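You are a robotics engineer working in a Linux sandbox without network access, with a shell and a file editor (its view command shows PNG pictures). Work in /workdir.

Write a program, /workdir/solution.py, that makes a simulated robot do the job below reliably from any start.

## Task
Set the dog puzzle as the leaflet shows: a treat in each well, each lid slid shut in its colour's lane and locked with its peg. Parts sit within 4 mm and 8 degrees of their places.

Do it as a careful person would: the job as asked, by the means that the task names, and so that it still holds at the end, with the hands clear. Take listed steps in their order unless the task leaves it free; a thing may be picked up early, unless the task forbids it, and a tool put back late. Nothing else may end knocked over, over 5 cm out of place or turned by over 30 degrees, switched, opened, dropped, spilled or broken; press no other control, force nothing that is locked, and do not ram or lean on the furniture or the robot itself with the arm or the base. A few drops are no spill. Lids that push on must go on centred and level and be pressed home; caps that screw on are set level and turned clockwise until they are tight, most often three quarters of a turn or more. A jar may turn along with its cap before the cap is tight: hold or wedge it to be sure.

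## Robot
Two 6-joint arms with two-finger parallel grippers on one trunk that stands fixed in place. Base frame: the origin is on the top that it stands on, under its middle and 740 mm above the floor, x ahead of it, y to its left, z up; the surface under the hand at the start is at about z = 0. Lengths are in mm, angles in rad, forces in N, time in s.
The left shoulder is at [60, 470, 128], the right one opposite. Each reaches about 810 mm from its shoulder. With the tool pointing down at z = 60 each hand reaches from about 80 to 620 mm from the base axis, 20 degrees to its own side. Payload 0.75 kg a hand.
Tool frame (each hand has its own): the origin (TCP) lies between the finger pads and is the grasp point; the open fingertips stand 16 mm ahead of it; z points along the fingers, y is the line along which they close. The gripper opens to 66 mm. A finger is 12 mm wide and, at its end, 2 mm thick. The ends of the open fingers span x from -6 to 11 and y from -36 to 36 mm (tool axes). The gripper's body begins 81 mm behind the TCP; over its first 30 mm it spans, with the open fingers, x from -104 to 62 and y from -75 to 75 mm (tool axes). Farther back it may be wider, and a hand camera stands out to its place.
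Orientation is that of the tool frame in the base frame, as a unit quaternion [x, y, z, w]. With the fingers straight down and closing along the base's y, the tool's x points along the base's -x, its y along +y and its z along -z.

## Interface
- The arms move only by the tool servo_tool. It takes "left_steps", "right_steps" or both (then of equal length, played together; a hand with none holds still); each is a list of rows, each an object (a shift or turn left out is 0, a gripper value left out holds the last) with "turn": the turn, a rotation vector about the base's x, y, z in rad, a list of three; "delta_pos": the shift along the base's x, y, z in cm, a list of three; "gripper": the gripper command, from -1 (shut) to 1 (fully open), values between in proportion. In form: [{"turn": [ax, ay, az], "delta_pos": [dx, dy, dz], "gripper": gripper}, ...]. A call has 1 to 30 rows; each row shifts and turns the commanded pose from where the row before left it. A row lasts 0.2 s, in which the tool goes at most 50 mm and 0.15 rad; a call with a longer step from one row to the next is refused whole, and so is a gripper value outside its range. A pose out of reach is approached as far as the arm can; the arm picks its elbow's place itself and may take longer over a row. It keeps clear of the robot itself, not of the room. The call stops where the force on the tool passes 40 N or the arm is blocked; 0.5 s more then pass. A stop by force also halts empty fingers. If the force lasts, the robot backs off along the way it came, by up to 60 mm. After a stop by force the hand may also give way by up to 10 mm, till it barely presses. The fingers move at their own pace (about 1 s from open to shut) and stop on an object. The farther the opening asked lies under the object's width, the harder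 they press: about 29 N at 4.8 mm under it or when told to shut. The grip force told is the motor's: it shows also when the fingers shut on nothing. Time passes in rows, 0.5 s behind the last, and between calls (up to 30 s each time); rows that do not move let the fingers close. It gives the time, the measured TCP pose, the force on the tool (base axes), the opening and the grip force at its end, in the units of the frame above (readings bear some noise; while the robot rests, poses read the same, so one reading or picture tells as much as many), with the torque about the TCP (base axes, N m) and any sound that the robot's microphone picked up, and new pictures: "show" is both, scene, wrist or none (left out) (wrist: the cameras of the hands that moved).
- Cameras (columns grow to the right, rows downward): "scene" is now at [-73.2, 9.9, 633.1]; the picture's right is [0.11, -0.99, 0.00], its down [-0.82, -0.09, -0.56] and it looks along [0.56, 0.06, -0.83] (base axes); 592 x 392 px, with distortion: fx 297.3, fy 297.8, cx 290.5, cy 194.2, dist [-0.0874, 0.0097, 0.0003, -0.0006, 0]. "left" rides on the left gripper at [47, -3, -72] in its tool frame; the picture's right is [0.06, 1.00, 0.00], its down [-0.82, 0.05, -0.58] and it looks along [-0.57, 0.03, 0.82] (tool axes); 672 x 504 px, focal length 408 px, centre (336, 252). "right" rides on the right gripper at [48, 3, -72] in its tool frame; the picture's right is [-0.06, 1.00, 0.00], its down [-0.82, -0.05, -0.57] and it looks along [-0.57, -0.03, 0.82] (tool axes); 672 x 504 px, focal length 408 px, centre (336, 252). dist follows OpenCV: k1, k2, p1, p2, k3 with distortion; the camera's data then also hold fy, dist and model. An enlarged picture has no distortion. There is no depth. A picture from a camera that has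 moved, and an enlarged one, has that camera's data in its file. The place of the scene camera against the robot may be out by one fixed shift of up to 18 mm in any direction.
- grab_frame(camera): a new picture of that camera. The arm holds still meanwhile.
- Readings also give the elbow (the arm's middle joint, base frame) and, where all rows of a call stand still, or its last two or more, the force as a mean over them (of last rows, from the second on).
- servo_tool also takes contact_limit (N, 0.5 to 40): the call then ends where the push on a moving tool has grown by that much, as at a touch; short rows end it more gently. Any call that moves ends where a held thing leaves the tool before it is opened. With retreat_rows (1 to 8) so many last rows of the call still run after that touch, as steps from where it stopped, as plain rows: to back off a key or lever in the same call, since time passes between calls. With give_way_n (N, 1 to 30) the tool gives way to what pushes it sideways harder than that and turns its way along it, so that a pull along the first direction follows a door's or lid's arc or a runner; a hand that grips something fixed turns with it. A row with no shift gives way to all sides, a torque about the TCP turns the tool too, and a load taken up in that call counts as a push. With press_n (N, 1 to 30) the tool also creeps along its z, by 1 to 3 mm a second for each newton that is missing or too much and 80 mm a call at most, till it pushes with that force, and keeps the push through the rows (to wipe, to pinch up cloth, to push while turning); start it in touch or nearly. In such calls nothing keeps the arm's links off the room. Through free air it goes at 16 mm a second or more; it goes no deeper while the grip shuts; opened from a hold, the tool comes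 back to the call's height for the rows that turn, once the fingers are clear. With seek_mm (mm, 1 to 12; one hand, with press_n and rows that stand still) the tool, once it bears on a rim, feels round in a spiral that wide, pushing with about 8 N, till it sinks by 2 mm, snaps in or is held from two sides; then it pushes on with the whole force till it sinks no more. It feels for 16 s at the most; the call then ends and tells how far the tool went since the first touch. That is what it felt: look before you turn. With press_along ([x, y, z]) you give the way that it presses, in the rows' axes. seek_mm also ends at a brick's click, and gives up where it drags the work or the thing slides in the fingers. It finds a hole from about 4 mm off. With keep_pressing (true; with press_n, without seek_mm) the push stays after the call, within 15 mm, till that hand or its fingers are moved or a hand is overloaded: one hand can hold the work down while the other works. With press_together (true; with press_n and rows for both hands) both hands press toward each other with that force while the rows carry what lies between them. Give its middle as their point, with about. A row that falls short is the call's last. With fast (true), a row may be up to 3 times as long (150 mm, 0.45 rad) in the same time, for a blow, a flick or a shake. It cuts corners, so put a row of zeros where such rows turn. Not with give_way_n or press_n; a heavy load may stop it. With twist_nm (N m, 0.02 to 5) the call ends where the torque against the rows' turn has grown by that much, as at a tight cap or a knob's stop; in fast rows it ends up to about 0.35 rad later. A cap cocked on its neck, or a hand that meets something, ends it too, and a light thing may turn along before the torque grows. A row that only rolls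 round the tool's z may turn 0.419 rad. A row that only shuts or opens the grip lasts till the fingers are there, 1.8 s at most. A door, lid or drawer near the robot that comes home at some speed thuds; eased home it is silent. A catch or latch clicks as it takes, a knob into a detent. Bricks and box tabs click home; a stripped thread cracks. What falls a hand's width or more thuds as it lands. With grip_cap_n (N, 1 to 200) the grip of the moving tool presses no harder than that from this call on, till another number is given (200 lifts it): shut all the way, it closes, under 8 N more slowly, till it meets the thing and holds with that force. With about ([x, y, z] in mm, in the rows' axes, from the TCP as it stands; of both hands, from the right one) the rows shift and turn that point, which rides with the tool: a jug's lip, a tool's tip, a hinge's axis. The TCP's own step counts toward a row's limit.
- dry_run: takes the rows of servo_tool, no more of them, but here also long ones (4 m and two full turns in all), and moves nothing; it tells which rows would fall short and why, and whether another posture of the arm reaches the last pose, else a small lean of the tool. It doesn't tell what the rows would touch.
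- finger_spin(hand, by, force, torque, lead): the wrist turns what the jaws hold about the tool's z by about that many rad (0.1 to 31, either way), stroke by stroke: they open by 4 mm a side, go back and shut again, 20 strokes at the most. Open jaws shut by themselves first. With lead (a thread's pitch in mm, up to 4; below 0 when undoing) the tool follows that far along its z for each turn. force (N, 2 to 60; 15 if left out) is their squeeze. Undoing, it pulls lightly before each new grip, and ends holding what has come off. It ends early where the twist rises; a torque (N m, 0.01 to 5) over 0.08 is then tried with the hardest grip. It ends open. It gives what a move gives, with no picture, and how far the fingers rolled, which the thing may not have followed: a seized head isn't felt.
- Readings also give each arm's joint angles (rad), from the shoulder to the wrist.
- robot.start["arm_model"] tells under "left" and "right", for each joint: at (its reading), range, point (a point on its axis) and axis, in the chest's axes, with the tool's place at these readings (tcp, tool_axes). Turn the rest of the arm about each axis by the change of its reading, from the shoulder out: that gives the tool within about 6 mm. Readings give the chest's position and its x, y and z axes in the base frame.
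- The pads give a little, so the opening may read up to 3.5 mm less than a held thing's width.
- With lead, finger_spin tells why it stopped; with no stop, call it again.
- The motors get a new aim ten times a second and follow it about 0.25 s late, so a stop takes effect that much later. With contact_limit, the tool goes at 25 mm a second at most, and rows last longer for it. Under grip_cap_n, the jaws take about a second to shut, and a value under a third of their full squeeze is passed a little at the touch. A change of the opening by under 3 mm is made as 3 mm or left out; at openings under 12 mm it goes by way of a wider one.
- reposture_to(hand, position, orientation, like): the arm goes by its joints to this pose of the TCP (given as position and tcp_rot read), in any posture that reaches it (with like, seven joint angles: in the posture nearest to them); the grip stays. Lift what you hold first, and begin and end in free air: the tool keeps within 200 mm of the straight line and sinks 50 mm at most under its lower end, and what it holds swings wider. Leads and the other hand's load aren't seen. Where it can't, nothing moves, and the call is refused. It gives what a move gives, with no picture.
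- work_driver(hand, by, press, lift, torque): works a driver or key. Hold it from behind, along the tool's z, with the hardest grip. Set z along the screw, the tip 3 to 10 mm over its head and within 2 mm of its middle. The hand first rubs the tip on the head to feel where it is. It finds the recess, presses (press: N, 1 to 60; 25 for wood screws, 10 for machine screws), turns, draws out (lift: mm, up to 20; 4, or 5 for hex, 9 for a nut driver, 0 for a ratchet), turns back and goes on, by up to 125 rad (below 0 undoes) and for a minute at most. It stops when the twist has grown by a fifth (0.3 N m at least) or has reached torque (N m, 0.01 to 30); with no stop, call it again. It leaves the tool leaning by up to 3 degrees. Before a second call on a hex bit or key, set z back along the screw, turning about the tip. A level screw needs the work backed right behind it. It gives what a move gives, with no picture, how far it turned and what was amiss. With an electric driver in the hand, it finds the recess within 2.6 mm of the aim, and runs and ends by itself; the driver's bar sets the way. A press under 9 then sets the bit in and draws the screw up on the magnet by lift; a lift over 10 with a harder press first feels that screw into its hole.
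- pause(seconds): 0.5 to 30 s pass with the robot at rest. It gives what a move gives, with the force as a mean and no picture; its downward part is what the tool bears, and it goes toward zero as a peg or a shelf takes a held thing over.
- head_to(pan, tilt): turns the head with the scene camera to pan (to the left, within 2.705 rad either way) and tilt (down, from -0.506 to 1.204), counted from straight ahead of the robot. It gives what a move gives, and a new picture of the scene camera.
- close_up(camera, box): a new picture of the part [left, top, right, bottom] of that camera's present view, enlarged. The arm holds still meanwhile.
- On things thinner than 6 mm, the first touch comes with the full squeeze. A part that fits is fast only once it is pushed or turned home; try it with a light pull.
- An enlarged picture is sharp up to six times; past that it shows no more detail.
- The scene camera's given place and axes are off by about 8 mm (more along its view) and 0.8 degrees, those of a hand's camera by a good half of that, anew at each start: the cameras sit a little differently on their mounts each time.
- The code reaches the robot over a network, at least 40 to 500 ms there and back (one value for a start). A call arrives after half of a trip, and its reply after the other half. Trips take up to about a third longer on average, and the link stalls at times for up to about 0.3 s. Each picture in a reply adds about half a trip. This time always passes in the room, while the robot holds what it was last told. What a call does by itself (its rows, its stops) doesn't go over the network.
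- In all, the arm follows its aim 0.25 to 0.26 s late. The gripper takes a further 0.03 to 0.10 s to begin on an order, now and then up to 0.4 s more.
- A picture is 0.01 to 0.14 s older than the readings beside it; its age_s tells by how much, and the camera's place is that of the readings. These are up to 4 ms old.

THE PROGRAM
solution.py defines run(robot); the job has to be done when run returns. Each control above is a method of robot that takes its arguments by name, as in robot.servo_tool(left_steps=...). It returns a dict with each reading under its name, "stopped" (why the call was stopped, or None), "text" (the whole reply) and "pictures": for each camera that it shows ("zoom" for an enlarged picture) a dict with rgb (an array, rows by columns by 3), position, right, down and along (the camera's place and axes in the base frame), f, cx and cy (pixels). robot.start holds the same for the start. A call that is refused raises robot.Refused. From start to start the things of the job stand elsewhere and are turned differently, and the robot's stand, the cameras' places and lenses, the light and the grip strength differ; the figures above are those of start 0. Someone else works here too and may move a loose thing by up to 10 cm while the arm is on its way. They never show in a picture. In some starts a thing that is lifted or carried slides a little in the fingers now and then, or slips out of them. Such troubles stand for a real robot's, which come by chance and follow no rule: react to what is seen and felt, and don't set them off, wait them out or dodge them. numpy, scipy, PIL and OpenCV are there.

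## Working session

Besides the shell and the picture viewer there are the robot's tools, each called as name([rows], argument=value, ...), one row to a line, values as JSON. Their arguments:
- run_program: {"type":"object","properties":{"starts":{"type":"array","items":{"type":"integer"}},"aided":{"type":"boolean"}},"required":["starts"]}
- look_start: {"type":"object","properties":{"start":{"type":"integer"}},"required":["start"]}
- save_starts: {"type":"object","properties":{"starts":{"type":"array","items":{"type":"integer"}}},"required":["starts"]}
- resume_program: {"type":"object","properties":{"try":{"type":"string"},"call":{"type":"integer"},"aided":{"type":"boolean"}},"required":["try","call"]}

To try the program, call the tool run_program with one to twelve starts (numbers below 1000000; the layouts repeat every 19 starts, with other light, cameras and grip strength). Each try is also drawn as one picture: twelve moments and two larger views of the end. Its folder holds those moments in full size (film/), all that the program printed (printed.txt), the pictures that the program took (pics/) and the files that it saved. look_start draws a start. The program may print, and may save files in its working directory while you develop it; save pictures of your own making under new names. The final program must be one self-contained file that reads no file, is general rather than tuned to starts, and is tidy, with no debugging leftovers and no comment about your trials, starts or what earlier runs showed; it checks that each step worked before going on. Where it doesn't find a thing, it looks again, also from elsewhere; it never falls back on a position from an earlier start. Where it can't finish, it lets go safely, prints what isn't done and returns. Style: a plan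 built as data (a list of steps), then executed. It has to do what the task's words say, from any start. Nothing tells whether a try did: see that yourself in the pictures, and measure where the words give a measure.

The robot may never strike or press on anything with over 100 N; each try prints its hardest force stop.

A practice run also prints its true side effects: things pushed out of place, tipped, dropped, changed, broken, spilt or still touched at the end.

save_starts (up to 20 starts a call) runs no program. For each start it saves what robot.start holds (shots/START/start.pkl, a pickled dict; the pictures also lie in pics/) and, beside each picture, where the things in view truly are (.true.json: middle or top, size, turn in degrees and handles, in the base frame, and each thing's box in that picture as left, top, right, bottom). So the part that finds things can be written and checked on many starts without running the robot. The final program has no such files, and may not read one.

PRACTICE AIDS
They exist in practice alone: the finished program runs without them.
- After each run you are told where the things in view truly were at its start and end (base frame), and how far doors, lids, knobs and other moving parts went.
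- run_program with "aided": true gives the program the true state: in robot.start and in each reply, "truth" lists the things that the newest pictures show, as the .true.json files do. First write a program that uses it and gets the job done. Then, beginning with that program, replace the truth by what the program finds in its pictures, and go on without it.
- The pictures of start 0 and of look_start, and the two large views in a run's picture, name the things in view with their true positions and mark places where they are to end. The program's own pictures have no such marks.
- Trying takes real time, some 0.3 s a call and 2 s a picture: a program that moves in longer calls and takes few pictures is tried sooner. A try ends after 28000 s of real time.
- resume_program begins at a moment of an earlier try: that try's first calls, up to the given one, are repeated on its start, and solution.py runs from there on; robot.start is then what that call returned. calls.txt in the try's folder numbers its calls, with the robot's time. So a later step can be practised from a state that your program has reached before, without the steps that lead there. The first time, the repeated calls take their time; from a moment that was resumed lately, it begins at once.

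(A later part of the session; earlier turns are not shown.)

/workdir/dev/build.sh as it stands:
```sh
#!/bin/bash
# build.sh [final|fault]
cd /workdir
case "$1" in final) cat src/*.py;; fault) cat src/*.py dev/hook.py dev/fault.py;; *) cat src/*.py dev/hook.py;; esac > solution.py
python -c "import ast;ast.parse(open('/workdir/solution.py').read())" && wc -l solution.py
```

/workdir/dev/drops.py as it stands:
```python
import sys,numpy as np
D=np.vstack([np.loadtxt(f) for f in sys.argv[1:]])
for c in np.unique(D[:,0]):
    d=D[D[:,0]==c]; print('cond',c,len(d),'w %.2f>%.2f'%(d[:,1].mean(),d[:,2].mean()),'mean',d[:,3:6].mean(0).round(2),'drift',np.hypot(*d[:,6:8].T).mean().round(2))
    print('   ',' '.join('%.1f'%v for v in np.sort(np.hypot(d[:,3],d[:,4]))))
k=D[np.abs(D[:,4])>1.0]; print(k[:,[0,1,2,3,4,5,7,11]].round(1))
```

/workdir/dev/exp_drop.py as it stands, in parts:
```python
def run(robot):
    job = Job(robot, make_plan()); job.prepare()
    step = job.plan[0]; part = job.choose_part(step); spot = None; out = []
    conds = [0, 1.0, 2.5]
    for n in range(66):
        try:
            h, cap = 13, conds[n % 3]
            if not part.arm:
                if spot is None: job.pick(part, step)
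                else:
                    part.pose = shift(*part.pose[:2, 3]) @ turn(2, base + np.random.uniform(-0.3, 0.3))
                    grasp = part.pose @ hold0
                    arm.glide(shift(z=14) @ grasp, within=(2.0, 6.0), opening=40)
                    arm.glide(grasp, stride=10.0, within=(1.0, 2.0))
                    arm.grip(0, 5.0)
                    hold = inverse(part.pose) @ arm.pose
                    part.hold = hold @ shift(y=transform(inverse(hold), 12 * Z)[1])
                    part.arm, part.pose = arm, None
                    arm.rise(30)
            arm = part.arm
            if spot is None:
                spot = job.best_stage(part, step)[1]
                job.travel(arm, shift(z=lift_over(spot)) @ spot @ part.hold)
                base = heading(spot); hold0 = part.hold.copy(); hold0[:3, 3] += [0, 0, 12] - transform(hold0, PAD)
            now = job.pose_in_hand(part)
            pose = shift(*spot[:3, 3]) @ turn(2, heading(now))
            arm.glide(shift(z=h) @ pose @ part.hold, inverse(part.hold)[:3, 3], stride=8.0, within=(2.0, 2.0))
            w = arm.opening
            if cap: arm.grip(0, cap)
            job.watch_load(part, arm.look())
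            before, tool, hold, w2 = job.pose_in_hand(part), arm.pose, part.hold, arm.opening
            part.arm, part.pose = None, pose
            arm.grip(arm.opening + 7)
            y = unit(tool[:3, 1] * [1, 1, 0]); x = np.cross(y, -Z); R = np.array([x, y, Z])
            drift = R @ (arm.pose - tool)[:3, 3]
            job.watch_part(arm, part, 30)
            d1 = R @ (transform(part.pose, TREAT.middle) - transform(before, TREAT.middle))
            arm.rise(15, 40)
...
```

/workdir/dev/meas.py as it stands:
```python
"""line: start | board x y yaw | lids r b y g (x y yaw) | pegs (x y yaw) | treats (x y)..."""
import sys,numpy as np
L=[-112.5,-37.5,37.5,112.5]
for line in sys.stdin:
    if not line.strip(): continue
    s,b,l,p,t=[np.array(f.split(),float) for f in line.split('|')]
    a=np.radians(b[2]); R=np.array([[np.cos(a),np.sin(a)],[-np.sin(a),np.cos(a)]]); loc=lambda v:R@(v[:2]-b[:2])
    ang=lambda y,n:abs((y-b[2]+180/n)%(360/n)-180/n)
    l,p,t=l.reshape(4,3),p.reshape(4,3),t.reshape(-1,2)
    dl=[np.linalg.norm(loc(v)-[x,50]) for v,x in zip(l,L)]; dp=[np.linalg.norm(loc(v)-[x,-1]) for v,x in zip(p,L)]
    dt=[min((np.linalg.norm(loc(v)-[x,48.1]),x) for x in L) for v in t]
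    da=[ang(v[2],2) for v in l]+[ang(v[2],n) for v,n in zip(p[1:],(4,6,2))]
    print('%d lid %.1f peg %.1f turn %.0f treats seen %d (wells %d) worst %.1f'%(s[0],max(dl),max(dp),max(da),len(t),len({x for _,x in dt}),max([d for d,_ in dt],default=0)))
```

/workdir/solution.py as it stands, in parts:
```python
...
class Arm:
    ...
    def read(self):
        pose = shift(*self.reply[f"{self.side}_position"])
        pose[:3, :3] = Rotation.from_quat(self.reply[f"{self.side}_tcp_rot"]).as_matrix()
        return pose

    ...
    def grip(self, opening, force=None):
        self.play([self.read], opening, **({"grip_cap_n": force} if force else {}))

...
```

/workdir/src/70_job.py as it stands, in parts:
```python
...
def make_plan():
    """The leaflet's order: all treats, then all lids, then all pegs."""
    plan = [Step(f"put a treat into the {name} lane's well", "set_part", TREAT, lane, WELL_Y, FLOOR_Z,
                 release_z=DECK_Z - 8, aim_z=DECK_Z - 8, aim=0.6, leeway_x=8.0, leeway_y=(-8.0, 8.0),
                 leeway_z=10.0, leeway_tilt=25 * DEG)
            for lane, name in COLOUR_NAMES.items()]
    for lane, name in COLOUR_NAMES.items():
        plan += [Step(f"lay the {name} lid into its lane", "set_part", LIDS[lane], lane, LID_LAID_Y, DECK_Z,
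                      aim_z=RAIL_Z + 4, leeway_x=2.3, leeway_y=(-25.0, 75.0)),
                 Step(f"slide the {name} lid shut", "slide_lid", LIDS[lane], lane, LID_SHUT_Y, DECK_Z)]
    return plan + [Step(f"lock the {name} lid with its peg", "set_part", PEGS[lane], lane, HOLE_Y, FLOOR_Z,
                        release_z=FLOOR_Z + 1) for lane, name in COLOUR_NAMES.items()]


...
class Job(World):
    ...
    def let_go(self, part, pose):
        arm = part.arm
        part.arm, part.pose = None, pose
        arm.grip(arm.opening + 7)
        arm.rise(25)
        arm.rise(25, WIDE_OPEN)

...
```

run_program(starts=[512,513,514,515,516,517,518,519,520,521,522,523])

```text
start 512: the program ran to its end; ended at 1045 s after 636 calls; force stops 0; side effects: none; picture: runs/035_start512/film.png
truly, at the start (base frame, mm): dog puzzle board middle [268.0, 47.0, 21.0], turned 22.0 degrees; dog treat middle [325.0, -173.0, 12.0], turned -94.0 degrees; red sliding lid middle [368.0, 291.0, 16.0], turned -143.0 degrees; round peg middle [469.0, -221.0, 26.0], turned -168.0 degrees; dog treat middle [321.0, -233.0, 12.0], turned -94.0 degrees; blue sliding lid middle [232.0, 351.0, 16.0], turned 131.0 degrees; square peg middle [40.0, 153.0, 26.0], turned -108.0 degrees; dog treat middle [385.0, -177.0, 12.0], turned -94.0 degrees; yellow sliding lid middle [353.0, 406.0, 16.0], turned -37.0 degrees; six-sided peg middle [144.0, -319.0, 26.0], turned -10.0 degrees; dog treat middle [381.0, -237.0, 12.0], turned -94.0 degrees; green sliding lid middle [486.0, 335.0, 16.0], turned -151.0 degrees; oval peg middle [274.0, 258.0, 26.0], turned 75.0 degrees; treat dish middle [353.0, -205.0, 4.0], turned -94.0 degrees; leaflet middle [618.0, 28.0, 133.0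], turned -92.0 degrees
truly, at the end (base frame, mm): dog puzzle board middle [268.0, 47.0, 21.0], turned 22.0 degrees; dog treat middle [146.0, 49.0, 18.0], turned -131.0 degrees; red sliding lid middle [146.0, 51.0, 46.0], turned 22.0 degrees; round peg middle [164.0, 3.0, 36.0], turned -13.0 degrees; dog treat middle [215.0, 77.0, 18.0], turned 66.0 degrees; blue sliding lid middle [215.0, 79.0, 46.0], turned -158.0 degrees; square peg middle [233.0, 32.0, 36.0], turned -158.0 degrees; dog treat middle [355.0, 134.0, 18.0], turned 161.0 degrees; yellow sliding lid middle [284.0, 107.0, 46.0], turned 22.0 degrees; six-sided peg middle [303.0, 60.0, 36.0], turned -158.0 degrees; dog treat middle [286.0, 105.0, 18.0], turned 177.0 degrees; green sliding lid middle [354.0, 136.0, 46.0], turned 22.0 degrees; oval peg middle [373.0, 89.0, 36.0], turned -158.0 degrees; treat dish middle [353.0, -205.0, 4.0], turned -94.0 degrees
The puzzle is set.

start 513: the program ran to its end; ended at 1048 s after 618 calls; force stops 0; side effects: none; picture: runs/035_start513/film.png
truly, at the start (base frame, mm): dog puzzle board middle [366.0, -55.0, 21.0], turned -100.0 degrees; dog treat middle [376.0, -308.0, 12.0], turned -124.0 degrees; red sliding lid middle [547.0, 329.0, 16.0], turned 119.0 degrees; round peg middle [95.0, -77.0, 26.0], turned -64.0 degrees; dog treat middle [343.0, -358.0, 12.0], turned -124.0 degrees; blue sliding lid middle [135.0, 270.0, 16.0], turned -102.0 degrees; square peg middle [296.0, 231.0, 26.0], turned -22.0 degrees; dog treat middle [426.0, -341.0, 12.0], turned -124.0 degrees; yellow sliding lid middle [178.0, -65.0, 16.0], turned -33.0 degrees; six-sided peg middle [135.0, -152.0, 26.0], turned 75.0 degrees; dog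 treat middle [392.0, -391.0, 12.0], turned -124.0 degrees; green sliding lid middle [194.0, 104.0, 16.0], turned 29.0 degrees; oval peg middle [386.0, 209.0, 26.0], turned -101.0 degrees; treat dish middle [384.0, -349.0, 4.0], turned -124.0 degrees; leaflet middle [646.0, 12.0, 133.0], turned -97.0 degrees
truly, at the end (base frame, mm): dog puzzle board middle [367.0, -55.0, 21.0], turned -100.0 degrees; red sliding lid middle [435.0, 49.0, 46.0], turned -100.0 degrees; round peg middle [384.0, 56.0, 36.0], turned -58.0 degrees; dog treat middle [408.0, -101.0, 18.0], turned 180.0 degrees; blue sliding lid middle [422.0, -26.0, 46.0], turned 80.0 degrees; square peg middle [371.0, -17.0, 36.0], turned -10.0 degrees; yellow sliding lid middle [410.0, -100.0, 46.0], turned -100.0 degrees; six-sided peg middle [359.0, -91.0, 36.0], turned 80.0 degrees; dog treat middle [395.0, -174.0, 18.0], turned 62.0 degrees; green sliding lid middle [397.0, -175.0, 46.0], turned 80.0 degrees; oval peg middle [347.0, -166.0, 36.0], turned -99.0 degrees; treat dish middle [384.0, -349.0, 4.0], turned -124.0 degrees
While trying to lay the yellow lid into its lane: the yellow lid is not where it was.
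The puzzle is set.

start 514: the program ran to its end; ended at 1075 s after 730 calls; force stops 0; side effects: none; picture: runs/035_start514/film.png
truly, at the start (base frame, mm): dog puzzle board middle [325.0, 127.0, 21.0], turned -89.0 degrees; dog treat middle [333.0, -144.0, 12.0], turned -59.0 degrees; red sliding lid middle [207.0, 349.0, 16.0], turned 61.0 degrees; round peg middle [148.0, -213.0, 26.0], turned 40.0 degrees; dog treat middle [364.0, -196.0, 12.0], turned -59.0 degrees; blue sliding lid middle [384.0, 376.0, 16.0], turned -124.0 degrees; square peg middle [311.0, 399.0, 26.0], turned 78.0 degrees; dog treat middle [385.0, -113.0, 12.0], turned -59.0 degrees; yellow sliding lid middle [133.0, 172.0, 16.0], turned 20.0 degrees; six-sided peg middle [436.0, -288.0, 26.0], turned 102.0 degrees; dog treat middle [415.0, -165.0, 12.0], turned -59.0 degrees; green sliding lid middle [439.0, 488.0, 16.0], turned -81.0 degrees; oval peg middle [217.0, 528.0, 26.0], turned 107.0 degrees; treat dish middle [374.0, -155.0, 4.0], turned -59.0 degrees; leaflet middle [569.0, 204.0, 133.0], turned -96.0 degrees
truly, at the end (base frame, mm): dog puzzle board middle [325.0, 127.0, 21.0], turned -89.0 degrees; dog treat middle [371.0, 166.0, 18.0], turned -164.0 degrees; red sliding lid middle [372.0, 241.0, 46.0], turned 91.0 degrees; round peg middle [321.0, 240.0, 36.0], turned -49.0 degrees; dog treat middle [375.0, 16.0, 18.0], turned -35.0 degrees; blue sliding lid middle [374.0, 166.0, 46.0], turned 91.0 degrees; square peg middle [322.0, 165.0, 36.0], turned 2.0 degrees; dog treat middle [369.0, 242.0, 18.0], turned -108.0 degrees; yellow sliding lid middle [376.0, 91.0, 46.0], turned 91.0 degrees; six-sided peg middle [324.0, 90.0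, 36.0], turned -89.0 degrees; dog treat middle [373.0, 90.0, 18.0], turned -26.0 degrees; green sliding lid middle [377.0, 16.0, 46.0], turned -89.0 degrees; oval peg middle [327.0, 14.0, 36.0], turned -89.0 degrees; leaflet middle [569.0, 204.0, 133.0], turned -96.0 degrees; treat dish middle [374.0, -155.0, 4.0], turned -59.0 degrees
While trying to lay the red lid into its lane: the red lid is not where it was.
The puzzle is set.

start 515: the program ran to its end; ended at 1010 s after 612 calls; force stops 0; side effects: none; picture: runs/035_start515/film.png
truly, at the start (base frame, mm): dog puzzle board middle [251.0, -2.0, 21.0], turned -15.0 degrees; dog treat middle [377.0, -257.0, 12.0], turned -97.0 degrees; red sliding lid middle [303.0, 280.0, 16.0], turned -100.0 degrees; round peg middle [160.0, -174.0, 26.0], turned 167.0 degrees; dog treat middle [370.0, -317.0, 12.0], turned -97.0 degrees; blue sliding lid middle [568.0, 229.0, 16.0], turned -64.0 degrees; square peg middle [334.0, 350.0, 26.0], turned -115.0 degrees; dog treat middle [437.0, -264.0, 12.0], turned -97.0 degrees; yellow sliding lid middle [137.0, 274.0, 16.0], turned -4.0 degrees; six-sided peg middle [298.0, -176.0, 26.0], turned -93.0 degrees; dog treat middle [430.0, -324.0, 12.0], turned -97.0 degrees; green sliding lid middle [375.0, 186.0, 16.0], turned 24.0 degrees; oval peg middle [444.0, 243.0, 26.0], turned -144.0 degrees; treat dish middle [403.0, -291.0, 4.0], turned -97.0 degrees; leaflet middle [637.0, -56.0, 133.0], turned -100.0 degrees
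truly, at the end (base frame, mm): dog puzzle board middle [251.0, -2.0, 21.0], turned -15.0 degrees; red sliding lid middle [155.0, 74.0, 46.0], turned 165.0 degrees; round peg middle [142.0, 25.0, 36.0], turned -71.0 degrees; blue sliding lid middle [228.0, 55.0, 46.0], turned -15.0 degrees; square peg middle [214.0, 7.0, 36.0], turned 75.0 degrees; yellow sliding lid middle [301.0, 36.0, 46.0], turned 165.0 degrees; six-sided peg middle [286.0, -13.0, 36.0], turned 45.0 degrees; dog treat middle [371.0, 16.0, 18.0], turned 159.0 degrees; green sliding lid middle [373.0, 17.0, 46.0], turned -15.0 degrees; oval peg middle [360.0, -32.0, 36.0], turned 166.0 degrees; treat dish middle [403.0, -291.0, 4.0], turned -97.0 degrees
While trying to slide the yellow lid shut: the yellow lid is not where it was.
The puzzle is set.

start 516: the program ran to its end; ended at 952 s after 572 calls; force stops 0; side effects: none; picture: runs/035_start516/film.png
truly, at the start (base frame, mm): dog puzzle board middle [348.0, 52.0, 21.0], turned -87.0 degrees; dog treat middle [326.0, -209.0, 12.0], turned -74.0 degrees; red sliding lid middle [508.0, 308.0, 16.0], turned 82.0 degrees; round peg middle [188.0, -115.0, 26.0], turned 54.0 degrees; dog treat middle [342.0, -266.0, 12.0], turned -74.0 degrees; blue sliding lid middle [291.0, 490.0, 16.0], turned 17.0 degrees; square peg middle [192.0, 170.0, 26.0], turned -125.0 degrees; dog treat middle [383.0, -192.0, 12.0], turned -74.0 degrees; yellow sliding lid middle [171.0, 85.0, 16.0], turned -154.0 degrees; six-sided peg middle [484.0, -149.0, 26.0], turned 50.0 degrees; dog treat middle [400.0, -250.0, 12.0], turned -74.0 degrees; green sliding lid middle [173.0, 270.0, 16.0], turned -108.0 degrees; oval peg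 middle [177.0, -1.0, 26.0], turned 75.0 degrees; treat dish middle [363.0, -229.0, 4.0], turned -74.0 degrees; leaflet middle [650.0, -13.0, 133.0], turned -94.0 degrees
truly, at the end (base frame, mm): dog puzzle board middle [348.0, 52.0, 21.0], turned -87.0 degrees; red sliding lid middle [393.0, 167.0, 46.0], turned 93.0 degrees; round peg middle [342.0, 165.0, 36.0], turned 72.0 degrees; blue sliding lid middle [396.0, 93.0, 46.0], turned 93.0 degrees; square peg middle [345.0, 90.0, 36.0], turned -177.0 degrees; yellow sliding lid middle [400.0, 18.0, 46.0], turned 93.0 degrees; six-sided peg middle [349.0, 15.0, 36.0], turned 93.0 degrees; green sliding lid middle [404.0, -58.0, 46.0], turned 93.0 degrees; oval peg middle [352.0, -60.0, 36.0], turned 93.0 degrees; treat dish middle [363.0, -229.0, 4.0], turned -74.0 degrees
The puzzle is set.

start 517: the program ran to its end; ended at 1294 s after 657 calls; force stops 0; side effects: none; picture: runs/035_start517/film.png
truly, at the start (base frame, mm): dog puzzle board middle [354.0, 22.0, 21.0], turned -15.0 degrees; dog treat middle [285.0, -238.0, 12.0], turned -86.0 degrees; red sliding lid middle [412.0, 428.0, 16.0], turned -179.0 degrees; round peg middle [439.0, -208.0, 26.0], turned -114.0 degrees; dog treat middle [290.0, -298.0, 12.0], turned -86.0 degrees; blue sliding lid middle [322.0, 263.0, 16.0], turned -164.0 degrees; square peg middle [242.0, 414.0, 26.0], turned 80.0 degrees; dog treat middle [345.0, -233.0, 12.0], turned -86.0 degrees; yellow sliding lid middle [302.0, 397.0, 16.0], turned -5.0 degrees; six-sided peg middle [47.0, -108.0, 26.0], turned -42.0 degrees; dog treat middle [349.0, -293.0, 12.0], turned -86.0 degrees; green sliding lid middle [487.0, 266.0, 16.0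], turned 137.0 degrees; oval peg middle [258.0, 242.0, 26.0], turned -169.0 degrees; treat dish middle [317.0, -266.0, 4.0], turned -86.0 degrees; leaflet middle [660.0, 152.0, 133.0], turned -91.0 degrees
truly, at the end (base frame, mm): dog puzzle board middle [354.0, 22.0, 21.0], turned -15.0 degrees; dog treat middle [331.0, 78.0, 18.0], turned -27.0 degrees; red sliding lid middle [259.0, 100.0, 46.0], turned 165.0 degrees; round peg middle [245.0, 51.0, 36.0], turned -42.0 degrees; blue sliding lid middle [332.0, 80.0, 46.0], turned 165.0 degrees; square peg middle [318.0, 30.0, 36.0], turned -15.0 degrees; dog treat middle [258.0, 100.0, 18.0], turned -41.0 degrees; yellow sliding lid middle [404.0, 60.0, 46.0], turned -15.0 degrees; six-sided peg middle [390.0, 12.0, 36.0], turned -15.0 degrees; green sliding lid middle [477.0, 40.0, 46.0], turned 165.0 degrees; oval peg middle [462.0, -8.0, 36.0], turned -15.0 degrees; treat dish middle [317.0, -266.0, 4.0], turned -86.0 degrees
The puzzle is set.

start 518: the program ran to its end; ended at 972 s after 590 calls; force stops 0; side effects: none; picture: runs/035_start518/film.png
truly, at the start (base frame, mm): dog puzzle board middle [244.0, -10.0, 21.0], turned -90.0 degrees; dog treat middle [329.0, -245.0, 12.0], turned -116.0 degrees; red sliding lid middle [152.0, 361.0, 16.0], turned -171.0 degrees; round peg middle [383.0, -108.0, 26.0], turned 158.0 degrees; dog treat middle [303.0, -299.0, 12.0], turned -116.0 degrees; blue sliding lid middle [-65.0, 173.0, 16.0], turned 6.0 degrees; square peg middle [157.0, 191.0, 26.0], turned -110.0 degrees; dog treat middle [383.0, -272.0, 12.0], turned -116.0 degrees; yellow sliding lid middle [262.0, 261.0, 16.0], turned -33.0 degrees; six-sided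 peg middle [97.0, -43.0, 26.0], turned -79.0 degrees; dog treat middle [357.0, -326.0, 12.0], turned -116.0 degrees; green sliding lid middle [55.0, 94.0, 16.0], turned 66.0 degrees; oval peg middle [414.0, 149.0, 26.0], turned 157.0 degrees; leaflet middle [554.0, -101.0, 133.0], turned -91.0 degrees; treat dish middle [343.0, -285.0, 4.0], turned -116.0 degrees
truly, at the end (base frame, mm): dog puzzle board middle [244.0, -10.0, 21.0], turned -90.0 degrees; red sliding lid middle [294.0, 102.0, 46.0], turned 90.0 degrees; round peg middle [243.0, 102.0, 36.0], turned 173.0 degrees; blue sliding lid middle [294.0, 26.0, 46.0], turned 90.0 degrees; square peg middle [242.0, 27.0, 36.0], turned 0.0 degrees; dog treat middle [293.0, -49.0, 18.0], turned -82.0 degrees; yellow sliding lid middle [294.0, -47.0, 46.0], turned 90.0 degrees; six-sided peg middle [243.0, -48.0, 36.0], turned -90.0 degrees; dog treat middle [292.0, -122.0, 18.0], turned 121.0 degrees; green sliding lid middle [294.0, -122.0, 46.0], turned 90.0 degrees; oval peg middle [242.0, -123.0, 36.0], turned 89.0 degrees; treat dish middle [343.0, -285.0, 4.0], turned -116.0 degrees; leaflet middle [554.0, -101.0, 133.0], turned -91.0 degrees
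While trying to lay the yellow lid into its lane: the yellow lid does not sit right.
While trying to slide the yellow lid shut: it does not lie in its lane.
The puzzle is set.

start 519: the program ran to its end; ended at 1016 s after 642 calls; force stops 0; side effects: none; picture: runs/035_start519/film.png
truly, at the start (base frame, mm): dog puzzle board middle [294.0, -10.0, 21.0], turned -90.0 degrees; dog treat middle [201.0, -269.0, 12.0], turned -80.0 degrees; red sliding lid middle [364.0, 205.0, 16.0], turned -47.0 degrees; round peg middle [433.0, 47.0, 26.0], turned -77.0 degrees; dog treat middle [212.0, -328.0, 12.0], turned -80.0 degrees; blue sliding lid middle [337.0, 303.0, 16.0], turned -162.0 degrees; square peg middle [152.0, 28.0, 26.0], turned -94.0 degrees; dog treat middle [260.0, -259.0, 12.0], turned -80.0 degrees; yellow sliding lid middle [213.0, 244.0, 16.0], turned -45.0 degrees; six-sided peg middle [119.0, -294.0, 26.0], turned -102.0 degrees; dog treat middle [271.0, -318.0, 12.0], turned -80.0 degrees; green sliding lid middle [233.0, 374.0, 16.0], turned -65.0 degrees; oval peg middle [139.0, 174.0, 26.0], turned 15.0 degrees; treat dish middle [236.0, -294.0, 4.0], turned -80.0 degrees; leaflet middle [594.0, -30.0, 133.0], turned -90.0 degrees
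truly, at the end (base frame, mm): dog puzzle board middle [294.0, -10.0, 21.0], turned -90.0 degrees; dog treat middle [342.0, 27.0, 18.0], turned -171.0 degrees; red sliding lid middle [344.0, 101.0, 46.0], turned -90.0 degrees; round peg middle [293.0, 102.0, 36.0], turned -75.0 degrees; dog treat middle [342.0, -123.0, 18.0], turned -36.0 degrees; blue sliding lid middle [344.0, 28.0, 46.0], turned -90.0 degrees; square peg middle [292.0, 28.0, 36.0], turned 0.0 degrees; dog treat middle [342.0, 103.0, 18.0], turned 148.0 degrees; yellow sliding lid middle [344.0, -48.0, 46.0], turned -90.0 degrees; six-sided peg middle [292.0, -48.0, 36.0], turned 150.0 degrees; dog treat middle [341.0, -48.0, 18.0], turned -25.0 degrees; green sliding lid middle [344.0, -122.0, 46.0], turned 90.0 degrees; oval peg middle [293.0, -122.0, 36.0], turned 90.0 degrees; treat dish middle [236.0, -294.0, 4.0], turned -80.0 degrees
While trying to lay the red lid into its lane: the red lid is not where it was.
The puzzle is set.

start 520: the program ran to its end; ended at 1282 s after 761 calls; force stops 0; side effects: none; picture: runs/035_start520/film.png
truly, at the start (base frame, mm): dog puzzle board middle [358.0, 104.0, 21.0], turned 176.0 degrees; dog treat middle [265.0, -191.0, 12.0], turned -87.0 degrees; red sliding lid middle [396.0, 451.0, 16.0], turned 11.0 degrees; round peg middle [517.0, -146.0, 26.0], turned 109.0 degrees; dog treat middle [269.0, -251.0, 12.0], turned -87.0 degrees; blue sliding lid middle [173.0, 313.0, 16.0], turned -21.0 degrees; square peg middle [124.0, 223.0, 26.0], turned 174.0 degrees; dog treat middle [325.0, -188.0, 12.0], turned -87.0 degrees; yellow sliding lid middle [220.0, 445.0, 16.0], turned 75.0 degrees; six-sided peg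 middle [430.0, -57.0, 26.0], turned 84.0 degrees; dog treat middle [328.0, -248.0, 12.0], turned -87.0 degrees; green sliding lid middle [578.0, 324.0, 16.0], turned -27.0 degrees; oval peg middle [320.0, -58.0, 26.0], turned 147.0 degrees; treat dish middle [297.0, -220.0, 4.0], turned -87.0 degrees; leaflet middle [653.0, 39.0, 133.0], turned -91.0 degrees
truly, at the end (base frame, mm): dog puzzle board middle [358.0, 104.0, 21.0], turned 176.0 degrees; red sliding lid middle [466.0, 46.0, 46.0], turned -4.0 degrees; round peg middle [471.0, 97.0, 36.0], turned -168.0 degrees; blue sliding lid middle [393.0, 51.0, 46.0], turned -4.0 degrees; square peg middle [396.0, 103.0, 36.0], turned -94.0 degrees; dog treat middle [466.0, 49.0, 18.0], turned 166.0 degrees; yellow sliding lid middle [317.0, 57.0, 46.0], turned 176.0 degrees; six-sided peg middle [321.0, 107.0, 36.0], turned 115.0 degrees; green sliding lid middle [242.0, 62.0, 46.0], turned 176.0 degrees; oval peg middle [246.0, 112.0, 36.0], turned -4.0 degrees; treat dish middle [297.0, -220.0, 4.0], turned -87.0 degrees
While trying to put a treat into the blue lane's well: the dog treat cannot be set the way it is held now.
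The puzzle is set.

start 521: the program ran to its end; ended at 951 s after 565 calls; force stops 0; side effects: none; picture: runs/035_start521/film.png
truly, at the start (base frame, mm): dog puzzle board middle [347.0, -80.0, 21.0], turned 15.0 degrees; dog treat middle [344.0, -338.0, 12.0], turned -81.0 degrees; red sliding lid middle [374.0, 366.0, 16.0], turned -41.0 degrees; round peg middle [119.0, -220.0, 26.0], turned 95.0 degrees; dog treat middle [354.0, -397.0, 12.0], turned -81.0 degrees; blue sliding lid middle [435.0, 178.0, 16.0], turned -69.0 degrees; square peg middle [85.0, 164.0, 26.0], turned -120.0 degrees; dog treat middle [404.0, -329.0, 12.0], turned -81.0 degrees; yellow sliding lid middle [190.0, 148.0, 16.0], turned -158.0 degrees; six-sided peg middle [123.0, -44.0, 26.0], turned -174.0 degrees; dog treat middle [413.0, -388.0, 12.0], turned -81.0 degrees; green sliding lid middle [313.0, 123.0, 16.0], turned 7.0 degrees; oval peg middle [392.0, 250.0, 26.0], turned 61.0 degrees; treat dish middle [379.0, -363.0, 4.0], turned -81.0 degrees; leaflet middle [667.0, -62.0, 133.0], turned -88.0 degrees
truly, at the end (base frame, mm): dog puzzle board middle [347.0, -80.0, 21.0], turned 15.0 degrees; red sliding lid middle [226.0, -60.0, 46.0], turned 15.0 degrees; round peg middle [239.0, -110.0, 36.0], turned 20.0 degrees; dog treat middle [442.0, -5.0, 18.0], turned -78.0 degrees; blue sliding lid middle [298.0, -42.0, 46.0], turned 15.0 degrees; square peg middle [311.0, -90.0, 36.0], turned 15.0 degrees; yellow sliding lid middle [371.0, -22.0, 46.0], turned -165.0 degrees; six-sided peg middle [383.0, -72.0, 36.0], turned 75.0 degrees; dog treat middle [371.0, -25.0, 18.0], turned -98.0 degrees; green sliding lid middle [442.0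, -4.0, 46.0], turned 15.0 degrees; oval peg middle [456.0, -53.0, 36.0], turned 15.0 degrees; treat dish middle [379.0, -363.0, 4.0], turned -81.0 degrees
While trying to lay the yellow lid into its lane: the yellow lid is not where it was.
The puzzle is set.

start 522: the program ran to its end; ended at 1184 s after 641 calls; force stops 0; side effects: none; picture: runs/035_start522/film.png
truly, at the start (base frame, mm): dog puzzle board middle [361.0, -124.0, 21.0], turned -179.0 degrees; dog treat middle [363.0, -334.0, 12.0], turned -99.0 degrees; red sliding lid middle [359.0, 201.0, 16.0], turned 98.0 degrees; round peg middle [132.0, -110.0, 26.0], turned -86.0 degrees; dog treat middle [353.0, -393.0, 12.0], turned -99.0 degrees; blue sliding lid middle [579.0, 169.0, 16.0], turned -101.0 degrees; square peg middle [345.0, 97.0, 26.0], turned -111.0 degrees; dog treat middle [422.0, -344.0, 12.0], turned -99.0 degrees; yellow sliding lid middle [467.0, 46.0, 16.0], turned -72.0 degrees; six-sided peg middle [238.0, -332.0, 26.0], turned 112.0 degrees; dog treat middle [412.0, -403.0, 12.0], turned -99.0 degrees; green sliding lid middle [253.0, 82.0, 16.0], turned -126.0 degrees; oval peg middle [307.0, 291.0, 26.0], turned 6.0 degrees; treat dish middle [388.0, -368.0, 4.0], turned -99.0 degrees; leaflet middle [664.0, -125.0, 133.0], turned -88.0 degrees
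truly, at the end (base frame, mm): dog puzzle board middle [361.0, -125.0, 21.0], turned -179.0 degrees; dog treat middle [474.0, -170.0, 18.0], turned -52.0 degrees; red sliding lid middle [476.0, -172.0, 46.0], turned 1.0 degrees; round peg middle [474.0, -121.0, 36.0], turned -144.0 degrees; dog treat middle [325.0, -173.0, 18.0], turned -73.0 degrees; blue sliding lid middle [399.0, -174.0, 46.0], turned -179.0 degrees; square peg middle [398.0, -123.0, 36.0], turned -89.0 degrees; dog treat middle [399.0, -172.0, 18.0], turned 143.0 degrees; yellow sliding lid middle [326.0, -175.0, 46.0], turned 1.0 degrees; six-sided peg middle [324.0, -124.0, 36.0], turned 1.0 degrees; dog treat middle [249.0, -175.0, 18.0], turned 116.0 degrees; green sliding lid middle [250.0, -177.0, 46.0], turned 1.0 degrees; oval peg middle [248.0, -126.0, 36.0], turned -179.0 degrees; treat dish middle [388.0, -368.0, 4.0], turned -99.0 degrees
The puzzle is set.

start 523: the program ran to its end; ended at 1008 s after 585 calls; force stops 0; side effects: none; picture: runs/035_start523/film.png
truly, at the start (base frame, mm): dog puzzle board middle [310.0, -34.0, 21.0], turned -89.0 degrees; dog treat middle [281.0, -303.0, 12.0], turned -81.0 degrees; red sliding lid middle [280.0, 184.0, 16.0], turned 4.0 degrees; round peg middle [189.0, -291.0, 26.0], turned -19.0 degrees; dog treat middle [290.0, -362.0, 12.0], turned -81.0 degrees; blue sliding lid middle [-12.0, 257.0, 16.0], turned 8.0 degrees; square peg middle [441.0, 137.0, 26.0], turned -80.0 degrees; dog treat middle [340.0, -294.0, 12.0], turned -81.0 degrees; yellow sliding lid middle [445.0, 261.0, 16.0], turned -77.0 degrees; six-sided peg middle [476.0, -142.0, 26.0], turned 167.0 degrees; dog treat middle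 [350.0, -353.0, 12.0], turned -81.0 degrees; green sliding lid middle [138.0, 94.0, 16.0], turned -77.0 degrees; oval peg middle [442.0, 26.0, 26.0], turned -70.0 degrees; treat dish middle [315.0, -328.0, 4.0], turned -81.0 degrees; leaflet middle [615.0, 17.0, 133.0], turned -88.0 degrees
truly, at the end (base frame, mm): dog puzzle board middle [310.0, -35.0, 21.0], turned -89.0 degrees; red sliding lid middle [358.0, 77.0, 46.0], turned -89.0 degrees; round peg middle [307.0, 77.0, 36.0], turned 118.0 degrees; blue sliding lid middle [359.0, 2.0, 46.0], turned 91.0 degrees; square peg middle [308.0, 3.0, 36.0], turned -90.0 degrees; yellow sliding lid middle [360.0, -72.0, 46.0], turned 91.0 degrees; six-sided peg middle [308.0, -72.0, 36.0], turned 151.0 degrees; green sliding lid middle [361.0, -146.0, 46.0], turned -89.0 degrees; oval peg middle [309.0, -147.0, 36.0], turned -90.0 degrees; treat dish middle [315.0, -328.0, 4.0], turned -81.0 degrees
The puzzle is set.
```

```bash
cd /workdir; md5sum solution.py; python dev/treat_stats.py 035 | head -8; python dev/meas.py <<'E'
512|268 47 22|146 51 22 215 79 -158 284 107 22 354 136 22|164 3 0 233 32 -158 303 60 -158 373 89 -158|146 49 215 77 355 134 286 105
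513|367 -55 -100|435 49 -100 422 -26 80 410 -100 -100 397 -175 80|384 56 0 371 -17 -10 359 -91 80 347 -166 -99|408 -101 395 -174
514|325 127 -89|372 241 91 374 166 91 376 91 91 377 16 -89|321 240 0 322 165 2 324 90 -89 327 14 -89|371 166 375 16 369 242 373 90
515|251 -2 -15|155 74 165 228 55 -15 301 36 165 373 17 -15|142 25 0 214 7 75 286 -13 45 360 -32 166|371 16
516|348 52 -87|393 167 93 396 93 93 400 18 93 404 -58 93|342 165 0 345 90 -177 349 15 93 352 -60 93|
517|354 22 -15|259 100 165 332 80 165 404 60 -15 477 40 165|245 51 0 318 30 -15 390 12 -15 462 -8 -15|331 78 258 100
518|244 -10 -90|294 102 90 294 26 90 294 -47 90 294 -122 90|243 102 0 242 27 0 243 -48 -90 242 -123 89|293 -49 292 -122
519|294 -10 -90|344 101 -90 344 28 -90 344 -48 -90 344 -122 90|293 102 0 292 28 0 292 -48 150 293 -122 90|342 27 342 -123 342 103 341 -48
520|358 104 176|466 46 -4 393 51 -4 317 57 176 242 62 176|471 97 0 396 103 -94 321 107 115 246 112 -4|466 49
521|347 -80 15|226 -60 15 298 -42 15 371 -22 -165 442 -4 15|239 -110 0 311 -90 15 383 -72 75 456 -53 15|442 -5 371 -25
522|361 -125 -179|476 -172 1 399 -174 -179 326 -175 1 250 -177 1|474 -121 0 398 -123 -89 324 -124 1 248 -126 -179|474 -170 325 -173 399 -172 249 -175
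523|310 -35 -89|358 77 -89 359 2 91 360 -72 91 361 -146 -89|307 77 0 308 3 -90 308 -72 151 309 -147 -90|
E
```

```text
8687f50bb176cafe681cc655a508c17e  solution.py
48 mean [0.09791667 0.02708333] sd [1.29654824 0.9130397 ] pct [0.85731645 1.74311805 2.87384111 3.21361274 3.71214224]
035_start517 3.7 (-3.7 0.3 10.0) ['0.9', '-0.4', '1.0'] ('-1.2 0.6 11.6', '0.4', '0.1', '0.7')  50/109 59/113  None
035_start517 3.5 (3.5 0.0 10.0) ['-0.3', '0.4', '1.1'] ('-0.2 0.3 11.2', '0.5', '0.2', '1.1')  42/117 61/115  None
035_start514 3.3 (3.3 -0.4 10.0) ['0.4', '0.7', '2.2'] ('-0.0 0.2 10.5', '-0.2', '-0.3', '1.0')  44/88 49/88  None
035_start523 3.0 (0.8 2.9 10.1) ['-0.2', '-0.1', '-0.3'] ('-0.0 -0.0 10.4', '-0.2', '0.5', '0.4')  75/130 81/130  None
035_start517 2.9 (-0.5 2.9 10.0) ['0.1', '-0.3', '0.0'] ('-0.7 1.0 11.6', '-0.1', '0.9', '0.9')  54/117 59/112  None
035_start520 2.8 (-2.8 -0.5 10.0) ['-0.2', '-0.3', '-0.3'] ('-0.8 -0.0 14.0', '0.8', '0.1', '0.5')  53/112 55/110  None
035_start516 2.7 (-2.7 -0.3 14.4) ['0.6', '0.0', '-0.1'] ('-0.3 0.1 10.9', '0.2', '-0.3', '0.7')  49/115 71/108  None
512 lid 1.1 peg 0.9 turn 0 treats seen 4 (wells 4) worst 1.4
513 lid 2.0 peg 1.8 turn 1 treats seen 2 (wells 2) worst 0.7
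514 lid 1.2 peg 1.4 turn 1 treats seen 4 (wells 4) worst 2.7
515 lid 1.4 peg 1.2 turn 1 treats seen 1 (wells 1) worst 1.3
516 lid 1.0 peg 1.1 turn 0 treats seen 0 (wells 0) worst 0.0
517 lid 1.8 peg 0.9 turn 0 treats seen 2 (wells 2) worst 2.4
518 lid 1.5 peg 1.1 turn 1 treats seen 2 (wells 2) worst 1.7
519 lid 1.5 peg 1.1 turn 0 treats seen 4 (wells 4) worst 1.2
520 lid 1.2 peg 0.9 turn 1 treats seen 1 (wells 1) worst 1.2
521 lid 1.6 peg 1.2 turn 0 treats seen 2 (wells 2) worst 1.3
522 lid 1.9 peg 1.2 turn 0 treats seen 4 (wells 4) worst 1.2
523 lid 1.4 peg 2.0 turn 1 treats seen 0 (wells 0) worst 0.0
```

```bash
cd /workdir; for s in 515 518; do echo == $s; grep -n "SETBACK" runs/035_start$s/dbg.txt | cut -c1-120; done; n=$(grep -n SETBACK runs/035_start518/dbg.txt | head -1 | cut -d: -f1); sed -n "$((n-14)),$((n+34))p" runs/035_start518/dbg.txt | grep -vE "found|fit_board|leaflet| dry " | sed -E 's/ +/ /g' | cut -c1-190
```

```text
== 515
258: 379  637 SETBACK slide_lid the yellow lid is not where it was
== 518
235: 308  491 SETBACK insert the yellow lid does not sit right
253: 316  516 SETBACK slide_lid it does not lie in its lane
 288 466 grip 0.0 -> 20.2 33.3
 290 469 load 134/134 132/132 pad (0.6 -0.2 16.4) lean -10.0 side 0.2 (266.0 257.6 83.6) h146.7 t1.1
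 290 469 insert
 292 474 load 123/134 122/131 pad (0.6 -0.1 16.6) lean -9.4 side 0.3 (231.3 -45.9 77.2) h90.5 t1.4
 292 474 board 111/135 69/104 93/181 (245.2 -11.4 -0.3) h-90.3 t0.0
 293 475 glide (-6.2 -2.9 -2.5) (1.0 0.6 -3.1 -2.5) z75 F(-5 13 -2)
 295 477 glide (1.0 0.6 -30.1) (1.3 -0.3 -10.0 2.4) (0.2 0.0 -2.5 2.2) z48 F(1 -1 2)
 296 477 load 127/132 126/130 pad (0.6 -0.0 16.6) lean -9.0 side 0.3 (224.8 -48.8 50.2) h89.9 t0.4
 296 477 board 92/109 57/88 71/166 (245.8 -11.5 0.0) h-90.3 t0.0
 299 481 glide (0.7 -0.1 -8.5) (1.0 -0.9 0.0 3.1) (0.4 -1.4 1.8 0.5) (-0.1 0.4 1.9 1.4) z42 F(-1 4 1)
 304 486 glide (-0.1 0.4 -9.6) (-1.0 1.3 -7.6 4.9) (-1.1 1.3 -6.7 7.7) (-1.0 0.2 -4.4 5.7) (-1.2 -0.2 -3.4 10.9) z30 F(1 -0 7)
 305 488 grip 27.5 -> 27.4 0.1
 308 491 board 194/218 59/108 118/343 (245.4 -11.8 -0.5) h-90.3 t0.0
 308 491 part 46/123 157/157 seat (40.1 -19.8 34.9) h-179.8 t8.0 
 308 491 SETBACK insert the yellow lid does not sit right
 308 491 recover
 311 499 scene board (245.2 -11.6 0.0) h-90.2 t0.0
 312 504 STEP lay the yellow lid into its lane
 314 511 board 308/346 143/230 225/374 (245.3 -12.0 -0.2) h-90.1 t0.1
 314 511 part 106/160 90/120 seat (39.3 -20.0 30.2) h0.1 t0.1 
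 314 511 STEP slide the yellow lid shut
 316 516 board 267/303 174/339 111/187 (245.1 -11.4 0.1) h-90.1 t0.1
 316 516 part 77/160 170/174 seat (40.5 -19.9 34.9) h0.1 t10.0 
 316 516 SETBACK slide_lid it does not lie in its lane
 316 516 recover
 320 524 scene board (245.2 -11.6 0.0) h-90.2 t0.0
 321 529 STEP lay the yellow lid into its lane
 323 536 board 305/333 162/242 208/370 (245.5 -12.2 -0.3) h-90.3 t0.1
 323 536 part 92/119 seat (39.3 -20.0 30.2) h0.1 t0.1 
 323 536 plan right lean -0 span 467
 325 540 board 196/227 50/99 132/341 (245.3 -12.4 -0.0) h-90.3 t0.1
```

```bash
cd /workdir; for s in 517 514 523; do echo == $s; awk '/STEP/{t=/put a treat/; ins=0} /insert/{ins=1} t&&ins' runs/035_start$s/dbg.txt | grep -E "z2[0-9] F|z3[0-9] F|seat|grip" | grep -vE "glide \([^)]*\) z" | sed -E 's/ +/ /g' | cut -c1-230; done
```

```text
== 517
 86 231 glide (-0.2 -1.0 -24.1) (0.0 0.5 -16.5 3.5) (0.7 0.4 -8.9 3.3) (0.1 -0.3 0.0 3.0) z24 F(-0 -2 3)
 87 232 grip 31.2 -> 31.2 0.0
 90 236 part 54/117 59/112 seat (-113.0 51.0 10.0) h-0.7 t0.0 
 144 347 glide (-0.1 0.4 -23.2) (1.1 -0.4 -15.2 3.4) (0.0 0.0 -7.4 3.6) (-0.3 0.4 1.1 3.3) z26 F(0 -0 3)
 145 348 grip 31.5 -> 31.4 0.1
 148 352 part 42/117 61/115 seat (-34.0 48.1 10.0) h-0.5 t0.0 
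 209 477 glide (-0.9 -0.5 -26.1) (-0.1 -0.4 -19.0 3.2) (-0.2 -0.5 -9.5 1.8) (-0.9 0.2 -1.5 2.8) (0.6 1.2 -1.3 2.5) (0.8 0.6 -1.1 1.3) (-0.7 -0.8 -0.7 2.3) (-0.7 -0.9 -0.5 2.5) (0.9 0.0 -0.2 1.7) (0.9 -0.4 1.0 0.2) z24 F(2 -2 0)
 210 478 grip 31.2 -> 31.2 0.0
 213 482 part 50/109 59/113 seat (33.8 48.4 10.0) h-0.4 t0.0 
 271 604 glide (0.5 0.3 -23.6) (1.5 0.6 -17.0 3.4) (-0.5 -0.2 -9.4 3.0) (-0.2 -0.8 0.5 3.6) (0.3 -1.2 2.8 0.7) (1.2 0.4 3.3 1.9) (-1.0 -0.2 2.9 2.3) (-0.5 -1.9 3.9 0.0) (0.5 0.4 3.6 0.7) (1.6 -1.2 1.9 -2.3) (1.1 -1.0 1.5 -0.7) (-0
 272 605 grip 31.5 -> 31.4 0.1
 275 609 part 43/91 53/91 seat (114.9 47.4 10.0) h0.6 t0.1 
== 514
 86 194 glide (0.2 1.9 -24.7) (0.2 0.6 -16.9 3.6) (-0.9 -0.3 -8.7 3.9) (1.2 -0.3 -1.2 2.9) (0.5 0.0 0.0 2.6) z26 F(-0 1 3)
 87 195 grip 31.5 -> 31.3 0.0
 90 197 part 60/118 60/118 seat (-112.8 47.4 10.0) h0.0 t0.0 
 145 287 glide (1.3 0.5 -26.2) (0.3 -0.2 -17.5 1.9) (-0.3 0.8 -10.7 3.1) (0.1 -0.2 -2.7 2.9) (0.5 -0.4 0.2 3.4) (0.7 -0.7 1.1 0.8) (-0.3 -1.4 1.5 1.9) (0.4 -0.1 1.5 2.4) z24 F(-2 4 2)
 146 288 grip 31.5 -> 31.3 0.1
 149 290 part 55/122 55/122 seat (-38.4 47.9 10.0) h0.8 t0.0 
 212 388 glide (0.3 0.7 -26.0) (0.6 -0.1 -18.9 3.1) (0.5 0.2 -11.1 4.4) (0.4 -0.2 -3.3 2.6) (-0.1 0.7 -0.5 2.9) (0.6 -0.4 1.4 2.0) (0.8 -0.8 2.5 1.5) (0.1 -0.7 2.6 1.8) (0.1 -0.7 2.7 0.7) (-0.1 -0.6 4.2 -0.3) (0.0 -0.3 3.2 -1.0) (
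 213 389 grip 31.5 -> 31.3 0.1
 218 394 part 44/88 49/88 seat (40.8 47.7 10.0) h0.3 t0.0 
 303 520 glide (0.1 0.1 -24.5) (-0.6 0.8 -16.4 2.9) (0.1 -1.1 -7.7 2.9) (-1.1 -0.3 -1.2 3.3) (0.8 0.0 -0.3 1.3) (0.7 -0.4 0.9 2.8) (0.6 -0.4 1.1 1.0) (-0.3 -0.6 1.9 0.8) (-0.1 0.7 1.8 2.4) (-0.2 0.6 2.2 2.0) z23 F(-3 4 2)
 304 521 grip 31.5 -> 30.4 0.1
 307 524 part 51/99 57/99 seat (111.7 48.5 10.0) h-0.9 t0.0 
== 523
 84 200 glide (1.4 -2.0 -24.1) (-0.3 -0.5 -16.5 3.2) (-0.6 0.0 -8.6 3.2) (-0.2 -0.1 -0.3 3.6) z26 F(0 -0 4)
 85 201 grip 32.0 -> 32.0 0.1
 88 204 part 75/130 81/130 seat (-111.7 51.0 10.1) h0.7 t0.1 
 116 248 glide (0.6 -0.7 -25.8) (0.4 0.1 -17.7 3.5) (-0.8 0.8 -9.7 2.2) (-0.4 0.7 -1.1 3.5) (2.3 0.2 0.4 1.4) (1.3 -0.3 0.5 2.3) (-1.0 0.1 1.4 1.3) (-1.0 0.0 1.6 2.1) (-0.8 0.1 1.7 2.1) (1.0 0.5 1.9 0.7) z25 F(-2 -5 1)
 117 249 grip 31.5 -> 31.2 0.1
 120 252 part 64/99 66/99 seat (-36.2 47.3 10.0) h-0.3 t0.0 
 145 288 glide (-0.1 -0.2 -23.7) (0.5 -0.6 -16.5 3.8) (0.0 0.0 -6.3 1.6) (-0.2 -0.2 -1.0 2.8) z25 F(2 1 3)
 146 289 grip 31.5 -> 31.5 0.2
 149 292 part 55/116 52/108 seat (38.8 47.3 10.0) h0.2 t0.0 
 171 326 glide (0.8 -0.1 -27.2) (0.9 -0.2 -18.7 3.5) (0.8 1.0 -9.2 3.7) (-0.5 -0.3 -3.1 3.1) (-0.3 -0.3 0.7 3.2) z24 F(1 0 3)
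 172 327 grip 31.5 -> 31.5 0.1
 175 330 part 60/117 64/117 seat (113.2 48.6 10.0) h-0.4 t0.0 
```

```bash
cd /workdir; sed -i 's/release_z=DECK_Z - 8, aim_z=DECK_Z - 8, aim=0.6,/release_z=DECK_Z - 7, aim_z=DECK_Z - 7, aim=1.0,/' src/70_job.py; dev/build.sh final; md5sum solution.py
python - <<'E'
s=open('dev/exp_drop.py').read()
s=s.replace("conds = [0, 1.0, 2.5]\n    for n in range(66):","conds = [(13, 7, 5.0, None), (13, 40, 5.0, None), (13, 7, 5.0, 200.0), (13, 7, 2.0, None), (7, 7, 5.0, None)]\n    for n in range(60):")
s=s.replace("h, cap = 13, conds[n % 3]","h, wider, hold_n, open_n = conds[n % 5]; cap = n % 5")
s=s.replace("arm.grip(0, 5.0)","arm.grip(0, hold_n)")
s=s.replace("            if cap: arm.grip(0, cap)\n","")
s=s.replace("arm.grip(arm.opening + 7)","arm.grip(arm.opening + wider, open_n)")
open('dev/exp_drop.py','w').write(s)
E
cat src/*.py dev/exp_drop.py > solution.py; sed -i '/^k=D/d' dev/drops.py
```

```text
1975 solution.py
3d86c5bc4cf95b36376692667d6259a3  solution.py
```

run_program(starts=[517])

```text
start 517: the program ran to its end; ended at 1719 s after 942 calls; force stops 0; side effects: none; picture: runs/036_start517/film.png
truly, at the start (base frame, mm): dog puzzle board middle [354.0, 22.0, 21.0], turned -15.0 degrees; dog treat middle [285.0, -238.0, 12.0], turned -86.0 degrees; red sliding lid middle [412.0, 428.0, 16.0], turned -179.0 degrees; round peg middle [439.0, -208.0, 26.0], turned -114.0 degrees; dog treat middle [290.0, -298.0, 12.0], turned -86.0 degrees; blue sliding lid middle [322.0, 263.0, 16.0], turned -164.0 degrees; square peg middle [242.0, 414.0, 26.0], turned 80.0 degrees; dog treat middle [345.0, -233.0, 12.0], turned -86.0 degrees; yellow sliding lid middle [302.0, 397.0, 16.0], turned -5.0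 degrees; six-sided peg middle [47.0, -108.0, 26.0], turned -42.0 degrees; dog treat middle [349.0, -293.0, 12.0], turned -86.0 degrees; green sliding lid middle [487.0, 266.0, 16.0], turned 137.0 degrees; oval peg middle [258.0, 242.0, 26.0], turned -169.0 degrees; treat dish middle [317.0, -266.0, 4.0], turned -86.0 degrees; leaflet middle [660.0, 152.0, 133.0], turned -91.0 degrees
truly, at the end (base frame, mm): dog puzzle board middle [354.0, 22.0, 21.0], turned -15.0 degrees; dog treat middle [285.0, -238.0, 12.0], turned -86.0 degrees; red sliding lid middle [412.0, 428.0, 16.0], turned -179.0 degrees; round peg middle [439.0, -208.0, 26.0], turned -114.0 degrees; dog treat middle [290.0, -298.0, 12.0], turned -86.0 degrees; blue sliding lid middle [322.0, 263.0, 16.0], turned -164.0 degrees; square peg middle [242.0, 414.0, 26.0], turned 80.0 degrees; dog treat middle [128.0, 31.0, 8.0], turned 80.0 degrees; yellow sliding lid middle [302.0, 397.0, 16.0], turned -5.0 degrees; six-sided peg middle [47.0, -108.0, 26.0], turned -42.0 degrees; dog treat middle [349.0, -293.0, 12.0], turned -86.0 degrees; green sliding lid middle [487.0, 266.0, 16.0], turned 137.0 degrees; oval peg middle [258.0, 242.0, 26.0], turned -169.0 degrees; treat dish middle [317.0, -266.0, 4.0], turned -86.0 degrees
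```

```bash
cd /workdir; python dev/drops.py runs/036_start517/drops.txt; cat runs/036_start517/printed.txt
```

```text
cond 0.0 12 w 24.57>24.57 mean [  0.31   0.69 -11.75] drift 0.82
    0.2 0.3 0.4 0.4 0.6 0.6 0.7 0.8 0.8 0.8 1.3 3.6
cond 1.0 12 w 24.52>24.52 mean [  0.43   0.8  -12.04] drift 0.88
    0.3 0.4 0.5 0.6 0.8 1.0 1.3 1.4 1.4 1.5 1.6 3.0
cond 2.0 12 w 24.59>24.59 mean [  0.42   0.55 -11.81] drift 0.81
    0.2 0.2 0.2 0.3 0.4 0.6 0.7 0.8 1.2 1.3 1.8 2.5
cond 3.0 12 w 24.75>24.75 mean [  0.22   0.25 -11.82] drift 1.01
    0.1 0.1 0.3 0.4 0.4 0.6 0.6 0.7 0.9 1.1 1.2 1.5
cond 4.0 12 w 24.62>24.62 mean [ 0.45  0.52 -6.09] drift 1.01
    0.2 0.4 0.6 0.6 0.7 0.7 0.9 0.9 1.1 1.1 1.1 1.7
```

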